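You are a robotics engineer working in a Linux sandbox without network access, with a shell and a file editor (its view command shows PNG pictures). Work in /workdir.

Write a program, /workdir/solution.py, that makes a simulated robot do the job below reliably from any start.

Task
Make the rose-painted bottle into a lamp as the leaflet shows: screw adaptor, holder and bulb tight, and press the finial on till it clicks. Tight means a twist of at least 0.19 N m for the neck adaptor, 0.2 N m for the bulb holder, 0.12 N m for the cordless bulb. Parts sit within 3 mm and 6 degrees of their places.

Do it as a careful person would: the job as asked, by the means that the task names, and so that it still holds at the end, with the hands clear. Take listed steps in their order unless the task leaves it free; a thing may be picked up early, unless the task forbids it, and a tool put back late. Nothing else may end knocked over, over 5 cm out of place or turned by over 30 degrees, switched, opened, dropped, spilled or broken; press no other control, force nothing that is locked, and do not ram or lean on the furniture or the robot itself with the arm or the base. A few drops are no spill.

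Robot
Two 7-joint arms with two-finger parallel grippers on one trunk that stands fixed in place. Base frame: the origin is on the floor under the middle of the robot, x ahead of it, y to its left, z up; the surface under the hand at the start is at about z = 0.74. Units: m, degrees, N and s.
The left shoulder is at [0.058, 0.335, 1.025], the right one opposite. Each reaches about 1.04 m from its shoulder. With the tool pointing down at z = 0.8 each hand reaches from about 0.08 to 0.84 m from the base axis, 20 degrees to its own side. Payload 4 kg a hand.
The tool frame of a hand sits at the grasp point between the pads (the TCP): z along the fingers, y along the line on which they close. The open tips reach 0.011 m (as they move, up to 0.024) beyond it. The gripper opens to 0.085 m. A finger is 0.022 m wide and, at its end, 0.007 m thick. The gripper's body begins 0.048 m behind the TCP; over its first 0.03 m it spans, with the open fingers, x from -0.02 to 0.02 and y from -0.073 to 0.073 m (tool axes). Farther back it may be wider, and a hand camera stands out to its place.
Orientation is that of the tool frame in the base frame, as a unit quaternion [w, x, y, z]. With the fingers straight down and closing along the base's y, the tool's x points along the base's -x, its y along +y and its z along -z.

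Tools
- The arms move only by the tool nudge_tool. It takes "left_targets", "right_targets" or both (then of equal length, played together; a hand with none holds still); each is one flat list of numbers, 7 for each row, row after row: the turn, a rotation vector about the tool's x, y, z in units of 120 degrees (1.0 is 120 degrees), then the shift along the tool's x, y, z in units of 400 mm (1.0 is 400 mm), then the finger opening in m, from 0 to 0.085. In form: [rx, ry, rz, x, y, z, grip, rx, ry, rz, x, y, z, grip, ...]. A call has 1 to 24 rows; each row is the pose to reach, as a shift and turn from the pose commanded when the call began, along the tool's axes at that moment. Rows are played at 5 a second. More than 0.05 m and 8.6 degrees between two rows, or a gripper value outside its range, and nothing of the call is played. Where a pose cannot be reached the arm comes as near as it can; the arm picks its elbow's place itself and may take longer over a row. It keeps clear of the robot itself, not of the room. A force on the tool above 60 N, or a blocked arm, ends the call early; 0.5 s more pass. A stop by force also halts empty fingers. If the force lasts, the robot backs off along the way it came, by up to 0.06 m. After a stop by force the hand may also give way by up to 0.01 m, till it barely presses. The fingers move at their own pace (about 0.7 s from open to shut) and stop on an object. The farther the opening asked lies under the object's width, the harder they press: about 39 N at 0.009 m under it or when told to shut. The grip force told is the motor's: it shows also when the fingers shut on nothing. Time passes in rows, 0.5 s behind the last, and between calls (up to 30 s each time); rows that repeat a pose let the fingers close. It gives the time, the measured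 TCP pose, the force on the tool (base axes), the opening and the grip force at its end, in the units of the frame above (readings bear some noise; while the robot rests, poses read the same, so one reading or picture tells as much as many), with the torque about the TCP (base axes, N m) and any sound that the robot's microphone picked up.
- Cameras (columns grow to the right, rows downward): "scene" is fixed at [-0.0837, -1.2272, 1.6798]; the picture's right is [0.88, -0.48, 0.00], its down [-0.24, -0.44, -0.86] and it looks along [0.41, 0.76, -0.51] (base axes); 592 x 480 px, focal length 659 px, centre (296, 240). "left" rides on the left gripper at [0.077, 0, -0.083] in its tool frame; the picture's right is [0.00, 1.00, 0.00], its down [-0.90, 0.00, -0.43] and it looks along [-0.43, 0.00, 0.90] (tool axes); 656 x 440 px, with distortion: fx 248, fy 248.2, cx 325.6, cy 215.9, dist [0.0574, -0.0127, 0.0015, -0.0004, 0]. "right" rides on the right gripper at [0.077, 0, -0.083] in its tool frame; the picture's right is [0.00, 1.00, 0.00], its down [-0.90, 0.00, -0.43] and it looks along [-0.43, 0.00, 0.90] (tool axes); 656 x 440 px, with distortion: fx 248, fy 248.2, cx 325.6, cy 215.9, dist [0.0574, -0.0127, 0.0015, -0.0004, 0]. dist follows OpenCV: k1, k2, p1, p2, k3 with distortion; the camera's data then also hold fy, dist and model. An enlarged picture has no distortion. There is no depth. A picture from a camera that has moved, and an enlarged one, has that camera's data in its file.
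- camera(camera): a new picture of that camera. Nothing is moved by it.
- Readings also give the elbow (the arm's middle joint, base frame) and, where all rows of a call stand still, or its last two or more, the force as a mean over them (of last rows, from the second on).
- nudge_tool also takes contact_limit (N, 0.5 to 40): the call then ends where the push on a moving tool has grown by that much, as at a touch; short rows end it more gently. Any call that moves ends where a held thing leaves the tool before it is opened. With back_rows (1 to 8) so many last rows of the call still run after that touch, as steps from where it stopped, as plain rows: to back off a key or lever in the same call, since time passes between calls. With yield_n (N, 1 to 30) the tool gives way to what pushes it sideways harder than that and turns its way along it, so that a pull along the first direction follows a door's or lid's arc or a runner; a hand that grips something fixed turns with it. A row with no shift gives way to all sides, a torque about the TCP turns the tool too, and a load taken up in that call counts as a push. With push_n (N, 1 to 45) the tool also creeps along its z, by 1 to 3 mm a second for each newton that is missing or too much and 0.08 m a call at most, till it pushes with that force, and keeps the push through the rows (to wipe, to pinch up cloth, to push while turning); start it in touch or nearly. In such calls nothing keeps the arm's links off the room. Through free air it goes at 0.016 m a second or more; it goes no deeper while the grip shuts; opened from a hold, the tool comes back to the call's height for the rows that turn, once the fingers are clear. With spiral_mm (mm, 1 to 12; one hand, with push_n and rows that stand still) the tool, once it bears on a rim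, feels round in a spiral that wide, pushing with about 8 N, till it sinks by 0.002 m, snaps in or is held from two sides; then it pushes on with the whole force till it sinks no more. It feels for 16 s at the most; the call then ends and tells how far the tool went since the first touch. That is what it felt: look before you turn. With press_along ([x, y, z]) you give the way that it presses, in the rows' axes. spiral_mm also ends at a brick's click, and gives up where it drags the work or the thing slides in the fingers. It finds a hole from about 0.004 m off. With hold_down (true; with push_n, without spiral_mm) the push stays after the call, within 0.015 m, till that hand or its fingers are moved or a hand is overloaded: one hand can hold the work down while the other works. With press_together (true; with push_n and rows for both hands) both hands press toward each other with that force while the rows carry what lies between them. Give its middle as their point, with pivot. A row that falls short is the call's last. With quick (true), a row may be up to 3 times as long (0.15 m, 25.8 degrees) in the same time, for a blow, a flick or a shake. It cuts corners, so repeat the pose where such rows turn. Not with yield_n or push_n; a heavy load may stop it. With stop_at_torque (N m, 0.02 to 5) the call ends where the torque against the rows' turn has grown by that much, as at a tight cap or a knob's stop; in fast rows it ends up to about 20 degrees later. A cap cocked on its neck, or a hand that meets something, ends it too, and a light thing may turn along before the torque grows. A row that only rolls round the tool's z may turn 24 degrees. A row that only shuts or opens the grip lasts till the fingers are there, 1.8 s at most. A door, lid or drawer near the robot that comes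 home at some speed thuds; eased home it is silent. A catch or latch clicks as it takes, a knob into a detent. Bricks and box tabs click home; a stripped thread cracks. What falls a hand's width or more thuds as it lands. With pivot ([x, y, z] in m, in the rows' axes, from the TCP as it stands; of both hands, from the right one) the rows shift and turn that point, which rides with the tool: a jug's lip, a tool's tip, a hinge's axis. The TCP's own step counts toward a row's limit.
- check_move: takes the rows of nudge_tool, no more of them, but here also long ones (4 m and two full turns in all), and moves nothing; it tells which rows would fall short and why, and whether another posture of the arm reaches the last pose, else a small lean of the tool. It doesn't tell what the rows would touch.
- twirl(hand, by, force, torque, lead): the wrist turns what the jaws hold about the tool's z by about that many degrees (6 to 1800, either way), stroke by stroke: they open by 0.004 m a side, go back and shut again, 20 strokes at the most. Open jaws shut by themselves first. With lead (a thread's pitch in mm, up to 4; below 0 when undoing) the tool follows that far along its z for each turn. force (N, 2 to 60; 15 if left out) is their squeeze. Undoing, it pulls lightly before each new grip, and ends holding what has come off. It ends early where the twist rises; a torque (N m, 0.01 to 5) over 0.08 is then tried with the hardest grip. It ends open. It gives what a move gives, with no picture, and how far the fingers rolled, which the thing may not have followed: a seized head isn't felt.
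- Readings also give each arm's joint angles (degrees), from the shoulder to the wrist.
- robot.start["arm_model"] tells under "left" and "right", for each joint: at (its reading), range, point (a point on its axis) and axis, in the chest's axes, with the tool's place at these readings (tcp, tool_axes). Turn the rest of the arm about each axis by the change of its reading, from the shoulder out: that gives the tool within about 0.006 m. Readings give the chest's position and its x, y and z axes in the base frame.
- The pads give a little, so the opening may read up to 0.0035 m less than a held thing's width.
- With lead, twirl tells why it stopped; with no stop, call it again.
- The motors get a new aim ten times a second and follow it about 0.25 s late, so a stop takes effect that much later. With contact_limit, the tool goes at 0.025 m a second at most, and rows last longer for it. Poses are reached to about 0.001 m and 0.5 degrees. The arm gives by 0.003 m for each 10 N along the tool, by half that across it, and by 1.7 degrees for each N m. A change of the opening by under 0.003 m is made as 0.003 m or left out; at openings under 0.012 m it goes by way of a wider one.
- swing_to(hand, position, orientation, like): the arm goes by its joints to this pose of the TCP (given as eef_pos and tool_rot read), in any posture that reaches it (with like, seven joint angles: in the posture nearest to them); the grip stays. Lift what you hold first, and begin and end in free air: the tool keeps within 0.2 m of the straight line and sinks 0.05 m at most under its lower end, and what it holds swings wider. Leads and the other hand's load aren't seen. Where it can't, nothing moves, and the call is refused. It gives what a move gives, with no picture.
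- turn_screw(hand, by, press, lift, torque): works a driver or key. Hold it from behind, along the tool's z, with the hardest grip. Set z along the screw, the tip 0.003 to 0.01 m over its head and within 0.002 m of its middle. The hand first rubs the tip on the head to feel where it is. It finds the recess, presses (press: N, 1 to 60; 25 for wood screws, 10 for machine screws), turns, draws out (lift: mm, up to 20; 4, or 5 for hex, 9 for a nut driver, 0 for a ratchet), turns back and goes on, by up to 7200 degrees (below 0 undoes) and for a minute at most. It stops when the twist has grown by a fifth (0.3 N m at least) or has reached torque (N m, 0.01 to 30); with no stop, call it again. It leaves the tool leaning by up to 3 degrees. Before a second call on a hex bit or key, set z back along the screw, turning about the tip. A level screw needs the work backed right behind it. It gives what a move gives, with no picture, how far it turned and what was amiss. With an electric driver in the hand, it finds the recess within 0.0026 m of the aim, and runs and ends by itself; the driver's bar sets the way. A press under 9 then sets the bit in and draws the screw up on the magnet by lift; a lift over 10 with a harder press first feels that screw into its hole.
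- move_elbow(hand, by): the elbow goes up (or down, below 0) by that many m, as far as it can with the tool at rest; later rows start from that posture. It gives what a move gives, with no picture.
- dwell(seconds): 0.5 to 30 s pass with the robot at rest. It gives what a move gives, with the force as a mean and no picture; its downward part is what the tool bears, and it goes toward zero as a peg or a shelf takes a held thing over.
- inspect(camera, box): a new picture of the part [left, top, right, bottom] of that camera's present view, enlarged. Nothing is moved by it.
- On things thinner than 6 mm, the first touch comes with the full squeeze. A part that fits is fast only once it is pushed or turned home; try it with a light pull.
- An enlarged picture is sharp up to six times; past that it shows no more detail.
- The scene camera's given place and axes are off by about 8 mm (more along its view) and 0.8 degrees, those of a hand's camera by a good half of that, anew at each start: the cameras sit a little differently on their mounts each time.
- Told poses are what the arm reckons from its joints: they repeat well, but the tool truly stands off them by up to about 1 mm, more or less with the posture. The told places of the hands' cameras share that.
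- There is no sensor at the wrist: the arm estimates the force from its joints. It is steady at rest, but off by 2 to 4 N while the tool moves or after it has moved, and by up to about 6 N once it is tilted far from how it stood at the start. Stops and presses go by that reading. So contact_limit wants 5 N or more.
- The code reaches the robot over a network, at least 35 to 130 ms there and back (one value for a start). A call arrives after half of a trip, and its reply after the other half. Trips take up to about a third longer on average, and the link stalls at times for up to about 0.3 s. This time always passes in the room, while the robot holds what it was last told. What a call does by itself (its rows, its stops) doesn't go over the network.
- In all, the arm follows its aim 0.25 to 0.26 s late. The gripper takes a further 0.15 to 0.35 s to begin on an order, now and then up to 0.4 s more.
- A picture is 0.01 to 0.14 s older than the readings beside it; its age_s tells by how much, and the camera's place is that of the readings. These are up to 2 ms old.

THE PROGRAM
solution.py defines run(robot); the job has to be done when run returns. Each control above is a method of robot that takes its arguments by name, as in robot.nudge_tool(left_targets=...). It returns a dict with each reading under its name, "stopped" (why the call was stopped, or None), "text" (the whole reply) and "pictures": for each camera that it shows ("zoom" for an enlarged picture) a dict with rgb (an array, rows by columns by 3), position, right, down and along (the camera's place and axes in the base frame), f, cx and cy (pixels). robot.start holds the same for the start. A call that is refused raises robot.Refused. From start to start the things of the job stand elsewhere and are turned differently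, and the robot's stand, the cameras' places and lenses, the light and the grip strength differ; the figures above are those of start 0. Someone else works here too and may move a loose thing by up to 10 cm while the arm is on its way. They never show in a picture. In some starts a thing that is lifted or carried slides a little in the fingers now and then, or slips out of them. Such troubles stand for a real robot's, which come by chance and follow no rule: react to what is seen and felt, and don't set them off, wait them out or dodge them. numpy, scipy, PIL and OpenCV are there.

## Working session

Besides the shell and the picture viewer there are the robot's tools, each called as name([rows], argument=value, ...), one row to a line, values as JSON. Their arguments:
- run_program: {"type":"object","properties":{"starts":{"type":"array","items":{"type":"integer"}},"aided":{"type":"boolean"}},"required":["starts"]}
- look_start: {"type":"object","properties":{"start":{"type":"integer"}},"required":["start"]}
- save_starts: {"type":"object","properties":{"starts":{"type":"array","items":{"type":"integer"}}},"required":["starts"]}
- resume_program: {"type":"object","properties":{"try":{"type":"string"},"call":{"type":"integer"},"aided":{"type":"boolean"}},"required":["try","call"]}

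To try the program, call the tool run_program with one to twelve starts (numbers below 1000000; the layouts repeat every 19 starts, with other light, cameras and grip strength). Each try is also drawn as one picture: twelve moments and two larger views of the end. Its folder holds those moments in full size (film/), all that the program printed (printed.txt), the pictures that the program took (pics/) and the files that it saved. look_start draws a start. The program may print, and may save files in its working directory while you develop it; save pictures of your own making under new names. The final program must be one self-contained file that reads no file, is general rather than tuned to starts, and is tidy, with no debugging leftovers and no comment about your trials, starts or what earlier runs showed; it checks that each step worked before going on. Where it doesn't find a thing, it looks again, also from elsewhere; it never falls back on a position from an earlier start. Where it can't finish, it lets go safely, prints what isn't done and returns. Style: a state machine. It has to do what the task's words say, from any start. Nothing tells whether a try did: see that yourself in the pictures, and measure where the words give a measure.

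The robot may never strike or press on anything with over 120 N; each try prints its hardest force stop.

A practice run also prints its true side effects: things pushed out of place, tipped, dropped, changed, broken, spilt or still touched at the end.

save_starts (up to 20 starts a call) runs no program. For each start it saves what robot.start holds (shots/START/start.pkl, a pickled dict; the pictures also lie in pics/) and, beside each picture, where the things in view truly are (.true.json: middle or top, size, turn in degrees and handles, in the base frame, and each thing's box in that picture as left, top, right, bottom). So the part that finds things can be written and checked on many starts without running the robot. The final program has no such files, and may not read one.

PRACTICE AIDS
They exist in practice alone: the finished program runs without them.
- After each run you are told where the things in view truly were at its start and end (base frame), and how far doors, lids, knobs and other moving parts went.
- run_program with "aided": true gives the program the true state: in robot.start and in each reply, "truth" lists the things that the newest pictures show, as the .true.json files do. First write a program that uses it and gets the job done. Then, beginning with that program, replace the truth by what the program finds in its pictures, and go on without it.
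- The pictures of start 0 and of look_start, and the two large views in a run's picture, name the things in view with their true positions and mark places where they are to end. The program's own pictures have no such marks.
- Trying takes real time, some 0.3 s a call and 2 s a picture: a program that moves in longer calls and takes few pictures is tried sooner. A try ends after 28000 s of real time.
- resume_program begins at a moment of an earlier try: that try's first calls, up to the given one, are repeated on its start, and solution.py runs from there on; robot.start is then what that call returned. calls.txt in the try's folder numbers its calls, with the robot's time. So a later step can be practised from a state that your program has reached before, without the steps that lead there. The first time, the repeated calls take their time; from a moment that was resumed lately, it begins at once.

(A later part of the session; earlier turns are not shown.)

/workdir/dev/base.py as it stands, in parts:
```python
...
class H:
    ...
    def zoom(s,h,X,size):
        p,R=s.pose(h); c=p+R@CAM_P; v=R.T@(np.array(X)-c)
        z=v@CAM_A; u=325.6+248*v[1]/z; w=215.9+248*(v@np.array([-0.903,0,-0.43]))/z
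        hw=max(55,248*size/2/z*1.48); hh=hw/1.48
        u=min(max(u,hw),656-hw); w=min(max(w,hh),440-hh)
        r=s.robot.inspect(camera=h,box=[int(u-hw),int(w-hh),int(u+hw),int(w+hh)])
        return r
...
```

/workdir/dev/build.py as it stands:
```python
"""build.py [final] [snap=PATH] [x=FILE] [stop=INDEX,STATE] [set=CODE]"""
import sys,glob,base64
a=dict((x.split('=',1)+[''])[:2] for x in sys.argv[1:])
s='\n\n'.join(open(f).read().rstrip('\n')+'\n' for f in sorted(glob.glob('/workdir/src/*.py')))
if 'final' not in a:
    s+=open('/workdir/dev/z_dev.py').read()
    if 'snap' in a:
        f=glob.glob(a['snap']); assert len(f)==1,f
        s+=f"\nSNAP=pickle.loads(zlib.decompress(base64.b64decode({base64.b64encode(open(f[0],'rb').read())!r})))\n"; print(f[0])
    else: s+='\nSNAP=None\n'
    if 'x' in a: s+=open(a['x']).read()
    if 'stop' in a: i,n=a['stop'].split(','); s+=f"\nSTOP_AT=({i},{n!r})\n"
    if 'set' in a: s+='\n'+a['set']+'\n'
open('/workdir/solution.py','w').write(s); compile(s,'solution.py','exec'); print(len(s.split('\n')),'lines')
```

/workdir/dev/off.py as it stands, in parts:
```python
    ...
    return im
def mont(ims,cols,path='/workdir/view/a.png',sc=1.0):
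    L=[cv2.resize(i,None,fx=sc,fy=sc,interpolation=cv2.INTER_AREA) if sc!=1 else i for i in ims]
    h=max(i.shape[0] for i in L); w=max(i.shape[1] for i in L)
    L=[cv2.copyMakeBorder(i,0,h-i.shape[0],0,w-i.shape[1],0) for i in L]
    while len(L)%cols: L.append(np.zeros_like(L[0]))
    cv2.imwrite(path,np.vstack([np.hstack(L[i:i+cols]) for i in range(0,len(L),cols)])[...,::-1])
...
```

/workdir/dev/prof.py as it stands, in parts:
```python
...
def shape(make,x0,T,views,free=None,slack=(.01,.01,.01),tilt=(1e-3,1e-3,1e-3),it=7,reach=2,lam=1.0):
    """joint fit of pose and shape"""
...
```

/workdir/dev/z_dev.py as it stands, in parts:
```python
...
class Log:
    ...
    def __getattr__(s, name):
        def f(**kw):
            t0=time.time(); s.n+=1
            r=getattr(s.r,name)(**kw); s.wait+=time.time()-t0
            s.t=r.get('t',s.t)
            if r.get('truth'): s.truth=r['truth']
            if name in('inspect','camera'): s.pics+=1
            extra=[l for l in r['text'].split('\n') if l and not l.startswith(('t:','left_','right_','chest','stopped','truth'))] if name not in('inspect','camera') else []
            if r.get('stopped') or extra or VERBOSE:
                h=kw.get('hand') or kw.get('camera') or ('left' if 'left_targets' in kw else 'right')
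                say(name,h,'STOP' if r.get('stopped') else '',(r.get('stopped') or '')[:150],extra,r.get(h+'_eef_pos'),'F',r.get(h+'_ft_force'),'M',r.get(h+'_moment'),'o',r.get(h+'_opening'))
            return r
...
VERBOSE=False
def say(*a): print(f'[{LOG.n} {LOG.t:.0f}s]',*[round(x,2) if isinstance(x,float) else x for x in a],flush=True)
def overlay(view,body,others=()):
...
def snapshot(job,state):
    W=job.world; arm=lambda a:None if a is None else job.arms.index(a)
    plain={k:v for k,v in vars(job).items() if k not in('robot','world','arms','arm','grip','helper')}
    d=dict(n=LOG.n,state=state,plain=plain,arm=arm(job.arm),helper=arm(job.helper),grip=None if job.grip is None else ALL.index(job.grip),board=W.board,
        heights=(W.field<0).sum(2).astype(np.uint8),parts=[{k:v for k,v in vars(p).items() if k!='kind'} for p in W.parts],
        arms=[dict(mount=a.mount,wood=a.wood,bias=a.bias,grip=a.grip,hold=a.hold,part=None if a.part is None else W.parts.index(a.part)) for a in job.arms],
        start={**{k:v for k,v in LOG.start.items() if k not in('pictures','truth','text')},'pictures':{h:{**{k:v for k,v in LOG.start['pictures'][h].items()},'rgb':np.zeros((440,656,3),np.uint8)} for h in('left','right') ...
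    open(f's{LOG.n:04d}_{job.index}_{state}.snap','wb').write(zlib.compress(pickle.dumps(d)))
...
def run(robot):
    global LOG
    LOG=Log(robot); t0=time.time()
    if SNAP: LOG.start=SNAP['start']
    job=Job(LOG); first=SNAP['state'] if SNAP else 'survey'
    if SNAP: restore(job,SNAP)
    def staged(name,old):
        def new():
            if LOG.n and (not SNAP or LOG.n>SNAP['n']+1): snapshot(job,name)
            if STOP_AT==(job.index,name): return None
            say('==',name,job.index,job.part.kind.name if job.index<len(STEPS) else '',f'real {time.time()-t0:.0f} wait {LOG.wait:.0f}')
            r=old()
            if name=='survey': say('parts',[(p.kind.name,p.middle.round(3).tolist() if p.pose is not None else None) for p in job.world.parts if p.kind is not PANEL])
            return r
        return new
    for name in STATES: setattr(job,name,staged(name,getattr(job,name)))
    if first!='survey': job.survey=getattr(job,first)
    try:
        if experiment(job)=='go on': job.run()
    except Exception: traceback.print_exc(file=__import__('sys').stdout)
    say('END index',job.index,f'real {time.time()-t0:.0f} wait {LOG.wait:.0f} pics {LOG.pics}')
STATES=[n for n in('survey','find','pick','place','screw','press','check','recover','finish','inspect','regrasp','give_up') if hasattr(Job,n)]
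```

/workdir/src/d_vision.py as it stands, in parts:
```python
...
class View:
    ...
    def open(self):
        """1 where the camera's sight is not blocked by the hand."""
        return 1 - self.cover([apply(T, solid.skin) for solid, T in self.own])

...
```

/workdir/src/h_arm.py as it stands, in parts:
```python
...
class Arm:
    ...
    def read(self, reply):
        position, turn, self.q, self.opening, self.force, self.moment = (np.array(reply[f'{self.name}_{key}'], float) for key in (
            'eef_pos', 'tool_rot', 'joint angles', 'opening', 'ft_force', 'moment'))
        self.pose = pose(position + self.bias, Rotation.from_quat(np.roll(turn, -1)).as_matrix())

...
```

```bash
cd /workdir; python - <<'E'
s=open('dev/z_dev.py').read()
s=s.replace("if k not in('robot','world','arms','arm','grip','helper')}","if k not in('robot','world','arms','arm','grip','helper') and not callable(v)}")
s=s.replace("""def say(*a): print(f'[{LOG.n} {LOG.t:.0f}s]',*[round(x,2) if isinstance(x,float) else x for x in a],flush=True)""",
"""_print=print
def say(*a):
    with open('log.txt','a') as f: _print(f'[{LOG.n} {LOG.t:.0f}s]',*[round(float(x),2) if isinstance(x,float) else x for x in a],file=f)
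def print(*a):
    say('PRINT',*a)
    if len(a)==1: _print(f'[{LOG.n} {LOG.t:.0f}s]',*a,flush=True)""")
s=s.replace("'stopped','truth'))]","'stopped','truth')) and 'joints allow' not in l]")
s=s.replace("    say('END index',job.index,f'real","    print(f'END index {job.index} real")
open('dev/z_dev.py','w').write(s)
E
python dev/build.py set=KEEP=True
```

```text
1701 lines
```

run_program(starts=[0], aided=true)

```text
start 0: the program ran to its end; ended at 108 s after 66 calls; force stops 0; side effects: lamp adaptor is still touched; picture: runs/019_start0/film.png
truly, at the start (base frame, m): lamp foot middle [0.585, 0.045, 0.763], turned -90.0 degrees; lamp bottle middle [0.716, 0.084, 0.824], turned 62.0 degrees; brass dish middle [0.45, -0.186, 0.753], turned 21.0 degrees; wooden bead middle [0.451, 0.053, 0.755], turned 43.0 degrees; wooden bead middle [0.67, -0.251, 0.755], turned -93.0 degrees; wooden bead middle [0.428, 0.355, 0.751], turned -107.0 degrees; shade base middle [0.573, 0.235, 0.758], turned -90.0 degrees; shade panel middle [0.531, -0.265, 0.796], turned -90.0 degrees; shade panel middle [0.567, -0.265, 0.796], turned -90.0 degrees; shade panel middle [0.603, -0.265, 0.796], turned -90.0 degrees; shade panel middle [0.639, -0.265, 0.796], turned -90.0 degrees; shade roof middle [0.615, 0.35, 0.769], turned -90.0 degrees; neck adaptor middle [0.455, -0.079, 0.756], turned -92.0 degrees; bulb holder middle [0.727, -0.157, 0.766], turned 51.0 degrees; cordless bulb middle [0.543, -0.157, 0.762], turned -142.0 degrees; finial middle [0.425, 0.3, 0.754], turned 179.0 degrees
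truly, at the end (base frame, m): lamp foot middle [0.585, 0.045, 0.763], turned -90.0 degrees; lamp bottle middle [0.585, 0.045, 0.836], turned 41.0 degrees; brass dish middle [0.45, -0.186, 0.753], turned 21.0 degrees; wooden bead middle [0.451, 0.053, 0.755], turned 43.0 degrees; wooden bead middle [0.67, -0.251, 0.755], turned -93.0 degrees; wooden bead middle [0.428, 0.355, 0.751], turned -107.0 degrees; shade base middle [0.573, 0.235, 0.758], turned -90.0 degrees; shade panel middle [0.531, -0.265, 0.796], turned -90.0 degrees; shade panel middle [0.567, -0.265, 0.796], turned -90.0 degrees; shade panel middle [0.603, -0.265, 0.796], turned -90.0 degrees; shade panel middle [0.639, -0.265, 0.796], turned -90.0 degrees; shade roof middle [0.615, 0.35, 0.769], turned -90.0 degrees; neck adaptor middle [0.525, 0.045, 0.965], turned -163.0 degrees; bulb holder middle [0.727, -0.157, 0.766], turned 51.0 degrees; cordless bulb middle [0.543, -0.157, 0.762], turned -142.0 degrees; finial middle [0.425, 0.3, 0.754], turned 179.0 degrees
[66 108s] neck adaptor: the bottle is not where it was
[66 108s] END index 1 real 108 wait 93 pics 22
```

```bash
cd /workdir; cut -c1-260 runs/019_start0/log.txt | tail -n +5; ls runs/019_start0
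```

```text
[20 28s] == pick 0 bottle real 32 wait 21
[20 28s]  way bottle left cost 0.43 lean 15.06 tilt 15.0 q [  6.  53. -24.  49.  10.  69.  40.] cpu 0.46
[23 44s]  fit bottle 1 score 0.63 98 moved [-0.43  0.11 -1.37] tilt 0.01 yaw -4.4 spread 0.51 
[25 46s]  fit bottle 1 score 0.68 99 moved [-0.01  0.14 -1.06] tilt 0.01 yaw -4.7 spread 0.47 
[25 46s]  fit bottle 2 score 0.64 199 moved [-0.17  0.13 -1.37] tilt 0.01 yaw -6.09 spread 0.32 true-fit [-0.83 -0.47 -1.62] tilt 0 yaw 62.0
[25 46s]  way bottle left cost 0.2 lean 15.0 tilt 15.0 q [  6.  54. -24.  47.   9.  71.  45.] cpu 0.33
[31 54s]  hold bottle score 0.69 55 moved [-0.23 -0.5  -0.14] turned [-0.05  0.25  0.06] o 26.3 middle [-17.44   0.44  71.18]
[31 54s] == place 0 bottle real 53 wait 41
[33 57s]  fit foot 1 score 0.93 141 moved [ 0.   -0.13  1.1 ] tilt 0.0 yaw 0.27 spread 0.3 
[35 58s]  fit foot 1 score 0.94 123 moved [ 0.05 -0.04  0.84] tilt 0.0 yaw 1.37 spread 0.28 
[35 58s]  fit foot 2 score 0.93 264 moved [ 0.05 -0.08  0.94] tilt 0.0 yaw 1.68 spread 0.22 true-fit [-1.23 -0.45 -1.54] tilt 0 yaw -90.0
[37 60s]  hold bottle score 0.75 56 moved [ 0.12 -0.13 -0.14] turned [-0.01  0.03  0.13] o 26.3 middle [-17.32   0.31  71.04]
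[42 65s] PRINT entry 11.94 16.0 [-2.5  0.5 -1.6]
[44 68s] nudge_tool left STOP stopped in row 8 (left hand): the force on the tool changed by as much as was asked; the commanded pose now lies on the row's line, as far along as th [] [0.5855, 0.0478, 0.9101] F [-3.1, 0.1, 0.9] M [-0.05, -0.41, 0.11] o 0.03
[44 68s] PRINT rest -0.86 0.0 [-3.1  0.1  0.9]
[46 71s] == check 0 bottle real 75 wait 62
[47 71s] PRINT check 0.69 (np.float64(0.0007212388505392944), np.float64(0.35897576829232325))
[47 71s] == pick 1 neck adaptor real 75 wait 63
[47 71s]  way neck adaptor right cost 1.63 lean 32.59 tilt 60.0 q [  7.  57. -24.  75.  -2.  74. -27.] cpu 1.0
[52 87s]  fit neck adaptor 1 score 0.81 116 moved [-1.2   0.81  1.29] tilt 93.35 yaw -123.82 spread 1.03 
[54 88s]  fit neck adaptor 1 score 0.8 107 moved [0.25 0.41 2.17] tilt 93.75 yaw -128.72 spread 0.98 
[54 88s]  fit neck adaptor 2 score 0.77 223 moved [-0.91  0.72  1.51] tilt 93.97 yaw -131.82 spread 0.4 true-fit [ 0.12 -0.89  0.38] tilt 93 yaw -92.0
[54 88s]  way neck adaptor right cost 1.53 lean 33.97 tilt 60.0 q [ 12.  61. -23.  67.   2.  83. -35.] cpu 0.26
[60 96s]  hold neck adaptor score 0.7 75 moved [ 0.47  0.06 -0.27] turned [ 0.19 -0.03  0.48] o 34.9 middle [28.32  0.24 -3.61]
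[60 96s] == place 1 neck adaptor real 94 wait 80
[60 96s]  route right 3 cpu 0.23
[63 104s]  fit bottle 1 score 0.62 76 moved [-2.49  2.53 -0.18] tilt 0.19 yaw -28.13 spread 0.95 
[63 104s]  route right 3 cpu 0.03
[66 108s]  fit bottle 1 score 0.32 70 moved [-1.2   0.88 -1.55] tilt 0.08 yaw -28.55 spread 1.34 
[66 108s] PRINT neck adaptor: the bottle is not where it was
[66 108s] == recover 1 neck adaptor real 108 wait 93
[66 108s] PRINT END index 1 real 108 wait 93 pics 22
calls.txt
film
film.png
h0031.pkl
h0037.pkl
h0060.pkl
log.txt
o0025_bottle.jpg
o0031_hold_bottle.jpg
o0035_foot.jpg
o0037_hold_bottle.jpg
o0054_neck_adaptor.jpg
o0060_hold_neck_adaptor.jpg
o0066_bottle.jpg
pics
printed.txt
s0020_0_pick.snap
s0031_0_place.snap
s0046_0_check.snap
s0047_1_pick.snap
s0060_1_place.snap
s0066_1_recover.snap
solution.py
v0025.pkl
v0035.pkl
v0054.pkl
```

```bash
cd /workdir; cat > dev/v.py <<'E'
import sys,glob,cv2,numpy as np
# v.py run pattern... : stack overlays into view/a.png
run=glob.glob(f'/workdir/runs/{sys.argv[1]}*')[0]; sc=float(sys.argv[2]); tiles=[]
for p in sys.argv[3:]:
    for f in sorted(glob.glob(f'{run}/{p}')):
        im=cv2.imread(f)
        for x in range(0,im.shape[1],656):
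            t=im[:,x:x+656].copy(); cv2.putText(t,f.split('/')[-1][:28],(4,22),0,0.75,(0,255,255),2); tiles.append(cv2.resize(t,(int(656*sc),int(444*sc)),interpolation=cv2.INTER_AREA))
cols=min(len(tiles),int(1500/(656*sc)))
while len(tiles)%cols: tiles.append(np.zeros_like(tiles[0]))
cv2.imwrite('/workdir/view/a.png',np.vstack([np.hstack(tiles[i:i+cols]) for i in range(0,len(tiles),cols)]))
E
python dev/v.py 019 0.75 'o0025*' 'o0031*' 'o0054*' 'o0060*' 'o0066*' 'o0035*'
```

```text
(no output)
```

View /workdir/view/a.png

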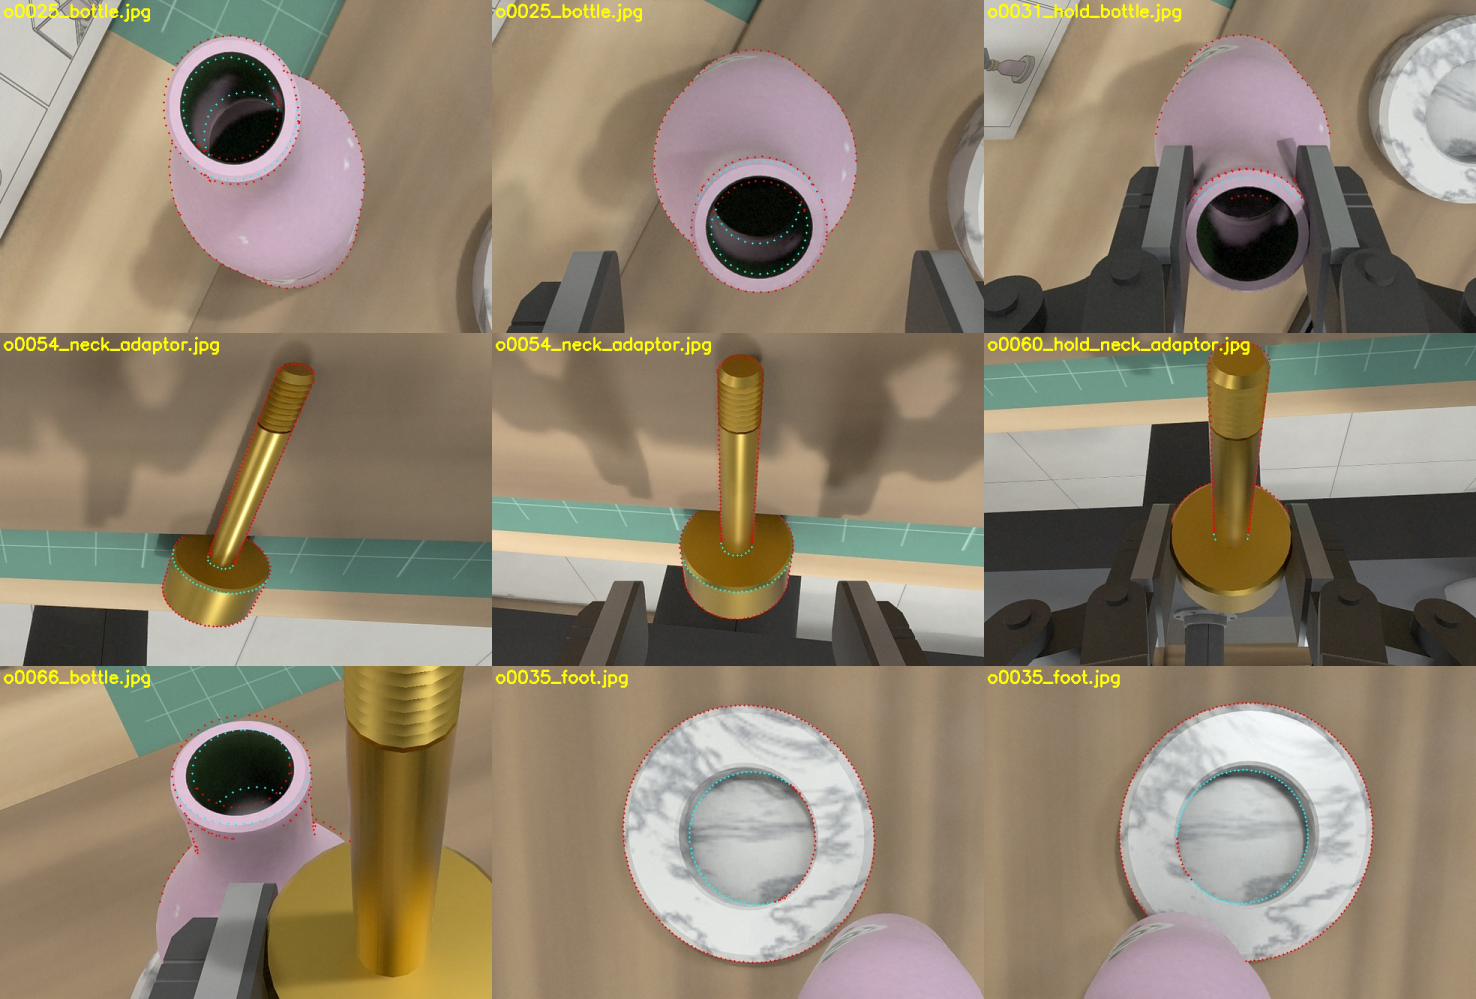

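```bash
cd /workdir; cat dev/prof.py; python dev/v.py 019 1.12 'o0066*' 'o0060*'; python - <<'E'
import cv2,glob
f=sorted(glob.glob('/workdir/runs/019_start0/pics/*zoom.png')); print(f[-12:])
import numpy as np
cv2.imwrite('/workdir/view/a.png',np.vstack([np.hstack([cv2.imread(f[-1]),cv2.imread(f[-2])]),np.hstack([cv2.imread(f[-3]),cv2.imread(f[-6])])]))
E
```

```text
exec(open('/workdir/dev/off.py').read())
FIX={'right':fixT([-5.3,9.3,-0.7,-1.6,4.3,-6.0]),'left':fixT([0.9,-5.1,2.1,-3.5,1.0,-0.8])}
def V(n):
    p=loadpic(f'/workdir/runs/005_start0/pics/{n:03d}_zoom'); h='right' if n<44 else 'left'
    return View(p,told(p)@FIX[h])
def shape(make,x0,T,views,free=None,slack=(.01,.01,.01),tilt=(1e-3,1e-3,1e-3),it=7,reach=2,lam=1.0):
    """joint fit of pose and shape"""
    x=np.array(x0,float); free=list(range(len(x))) if free is None else free
    f=fit(placed(make(x),np.eye(4)),T,views,slack,tilt,reach=4*MM,passes=12); T=f.pose; C0=[v.camera.copy() for v in views]; D=np.zeros((len(views),3))
    for k in range(it):
        rows=[]
        body=make(x)
        for iv,v in enumerate(views):
            v.camera=shifted(C0[iv],-D[iv])
            eye=apply(inv(T),v.camera[:3,3])
            pts,nrm,rim=contour(placed(body,T),v,[],600)
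            px=v.project(pts); loc=apply(inv(v.camera),pts); sc=v.f/loc[:,2]
            w=np.maximum(1.2,(reach*0.5**k)*MM*sc)
            off,st=find_edges(v,px,nrm,w)
            lever=np.c_[nrm,-(nrm*loc[:,:2]).sum(1)/loc[:,2]]@v.camera[:3,:3].T*sc[:,None]
            # nearest corner displacement
            J=[]
            L=apply(inv(T),pts)
            def allc(b):
                out=[]
                for s in b:
                    if hasattr(s,'corners'):
                        c=s.corners; t=np.linspace(0,1,25)[:-1,None,None,None]
                        out.append((c+(np.roll(c,-1,0)-c)*t).reshape(-1,3)); out.append((c+(np.roll(c,-1,1)-c)*(t if s.square else t[::8])).reshape(-1,3))
                    else:
                        for kk,si,sj in itertools.product(range(3),(0,1),(0,1)):
                            a=s.low.copy(); a[(kk+1)%3]=(s.low,s.high)[si][(kk+1)%3]; a[(kk+2)%3]=(s.low,s.high)[sj][(kk+2)%3]; b_=a.copy(); b_[kk]=s.high[kk]
                            out.append(a+(b_-a)*np.linspace(0,1,40)[:,None])
                return np.concatenate(out)
            from scipy.spatial import cKDTree
            C=allc(body); idx=cKDTree(C).query(L)[1]
            for j in free:
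                y=x.copy(); y[j]+=0.01
                d=(allc(make(y))-C)[idx]/0.01
                J.append(((d@T[:3,:3].T)*lever).sum(1))
            rows.append(np.c_[lever,np.cross(pts-T[:3,3],lever),np.array(J).T,np.kron(np.eye(len(views))[iv],lever),off,st,w,sc])
        rows=np.concatenate(rows); J=rows[:,:-4]; off,st,w,sc=rows[:,-4:].T
        prior=np.diag(1/np.r_[np.broadcast_to(slack,3),np.radians(np.broadcast_to(tilt,3)),np.ones(len(free))*lam,np.full(D.size,0.0005)]**2); dr=np.r_[np.zeros(6),(x-x0)[free],D.ravel()]
        step=np.zeros(J.shape[1])
        for s in (1,0.7,0.5):
            W=st/(1+((off-J@step)/(s*w))**2)**2/4
            H=J.T@(J*W[:,None])+prior; step=np.linalg.solve(H,J.T@(W*off)-prior@dr)
        T=shifted(turned(T,rot(step[3:6],np.degrees(norm(step[3:6]))),T[:3,3]),step[:3]); x[free]+=step[6:6+len(free)]; D+=step[6+len(free):].reshape(-1,3)
    print('x',x.round(2).tolist(),'sd',np.sqrt(np.diag(np.linalg.inv(H)))[6:6+len(free)].round(2).tolist())
    print('T',T[:3,3],T[:3,2],'score',round(f.score,2),'D',(D*1e3).round(1).tolist())
    return x,T,[overlay(v,placed(make(x),T),gamma=0.7) for v in views]
['/workdir/runs/019_start0/pics/029_zoom.png', '/workdir/runs/019_start0/pics/032_zoom.png', '/workdir/runs/019_start0/pics/039_zoom.png', '/workdir/runs/019_start0/pics/041_zoom.png', '/workdir/runs/019_start0/pics/044_zoom.png', '/workdir/runs/019_start0/pics/046_zoom.png', '/workdir/runs/019_start0/pics/058_zoom.png', '/workdir/runs/019_start0/pics/065_zoom.png', '/workdir/runs/019_start0/pics/068_zoom.png', '/workdir/runs/019_start0/pics/075_zoom.png', '/workdir/runs/019_start0/pics/079_zoom.png', '/workdir/runs/019_start0/pics/082_zoom.png']
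```

View /workdir/view/a.png

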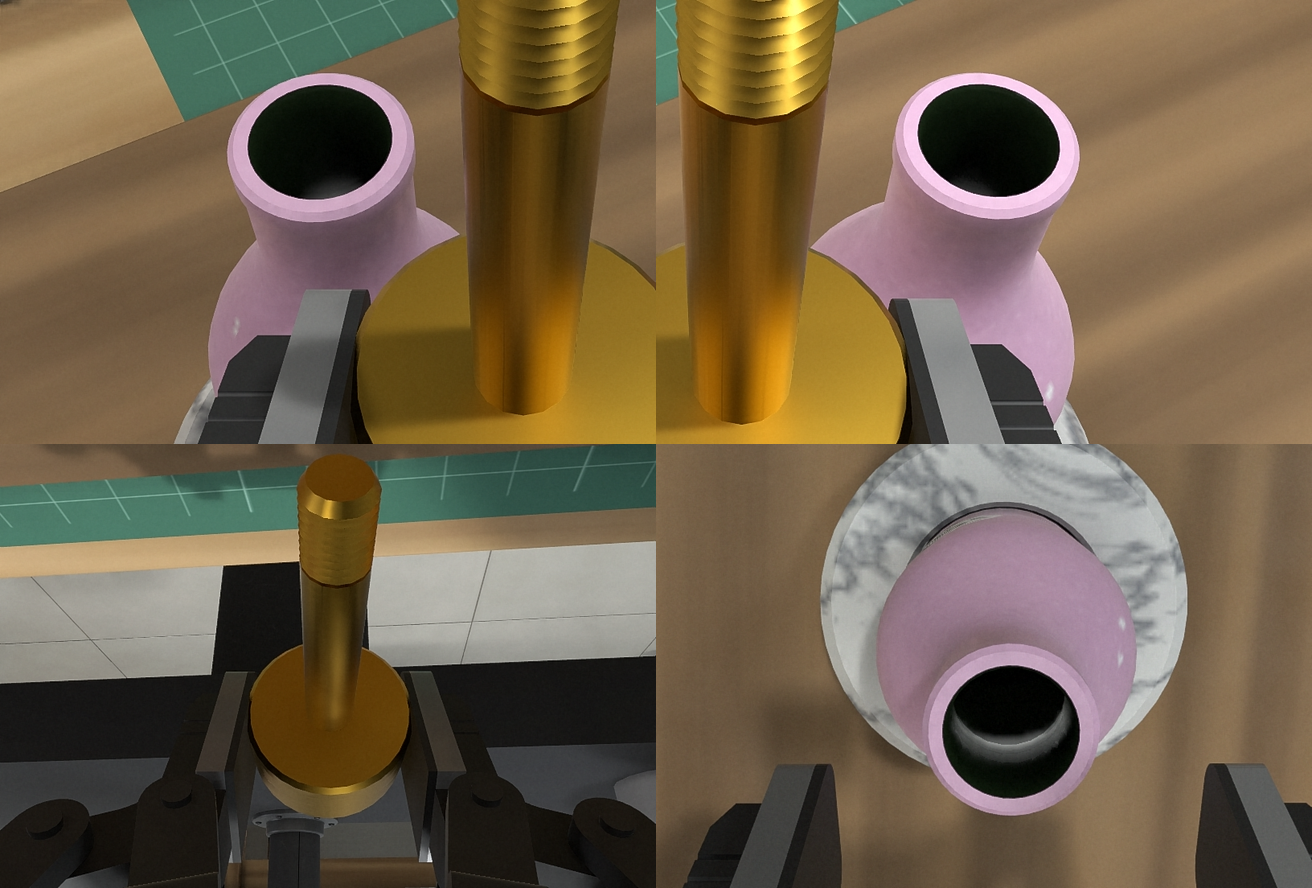

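```bash
cd /workdir && ls && wc -l src/*.py dev/*.py && ls runs | tail -30
```

```text
dev
pics
runs
shots
solution.py
src
start0
view
   132 src/a_math.py
   161 src/b_solids.py
   103 src/c_parts.py
   193 src/d_vision.py
   159 src/e_find.py
    70 src/f_chain.py
    63 src/g_world.py
   249 src/h_arm.py
   133 src/i_plan.py
   307 src/j_job.py
    33 dev/ba_all.py
    36 dev/ba_off.py
    46 dev/base.py
    14 dev/build.py
    38 dev/c1.py
    60 dev/c2.py
    34 dev/col.py
    22 dev/e1.py
    30 dev/e2.py
    20 dev/e3.py
     6 dev/f1.py
    21 dev/f2.py
     9 dev/g1.py
    24 dev/h2.py
     8 dev/k1.py
    89 dev/kin.py
    36 dev/m1.py
    25 dev/m2.py
    18 dev/m3.py
    16 dev/m4.py
    15 dev/m5.py
    19 dev/m6.py
    35 dev/mh.py
    10 dev/mont.py
    57 dev/off.py
    14 dev/p1.py
    12 dev/p2.py
    17 dev/p3.py
    20 dev/p4.py
    10 dev/p5.py
    22 dev/plan1.py
    51 dev/prof.py
     8 dev/t1.py
     6 dev/t2.py
     9 dev/t3.py
    11 dev/v.py
   114 dev/z_dev.py
  2585 total
006_start0
007_start9
008_start0
008_start1
008_start2
008_start3
008_start4
008_start5
009_start10
009_start11
009_start12
009_start13
009_start14
009_start15
009_start16
009_start17
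009_start6
009_start7
009_start8
009_start9
010_start18
011_start0
012_start0
013_start0
014_start0
015_start0
016_start0
017_start0
018_start0
019_start0
```

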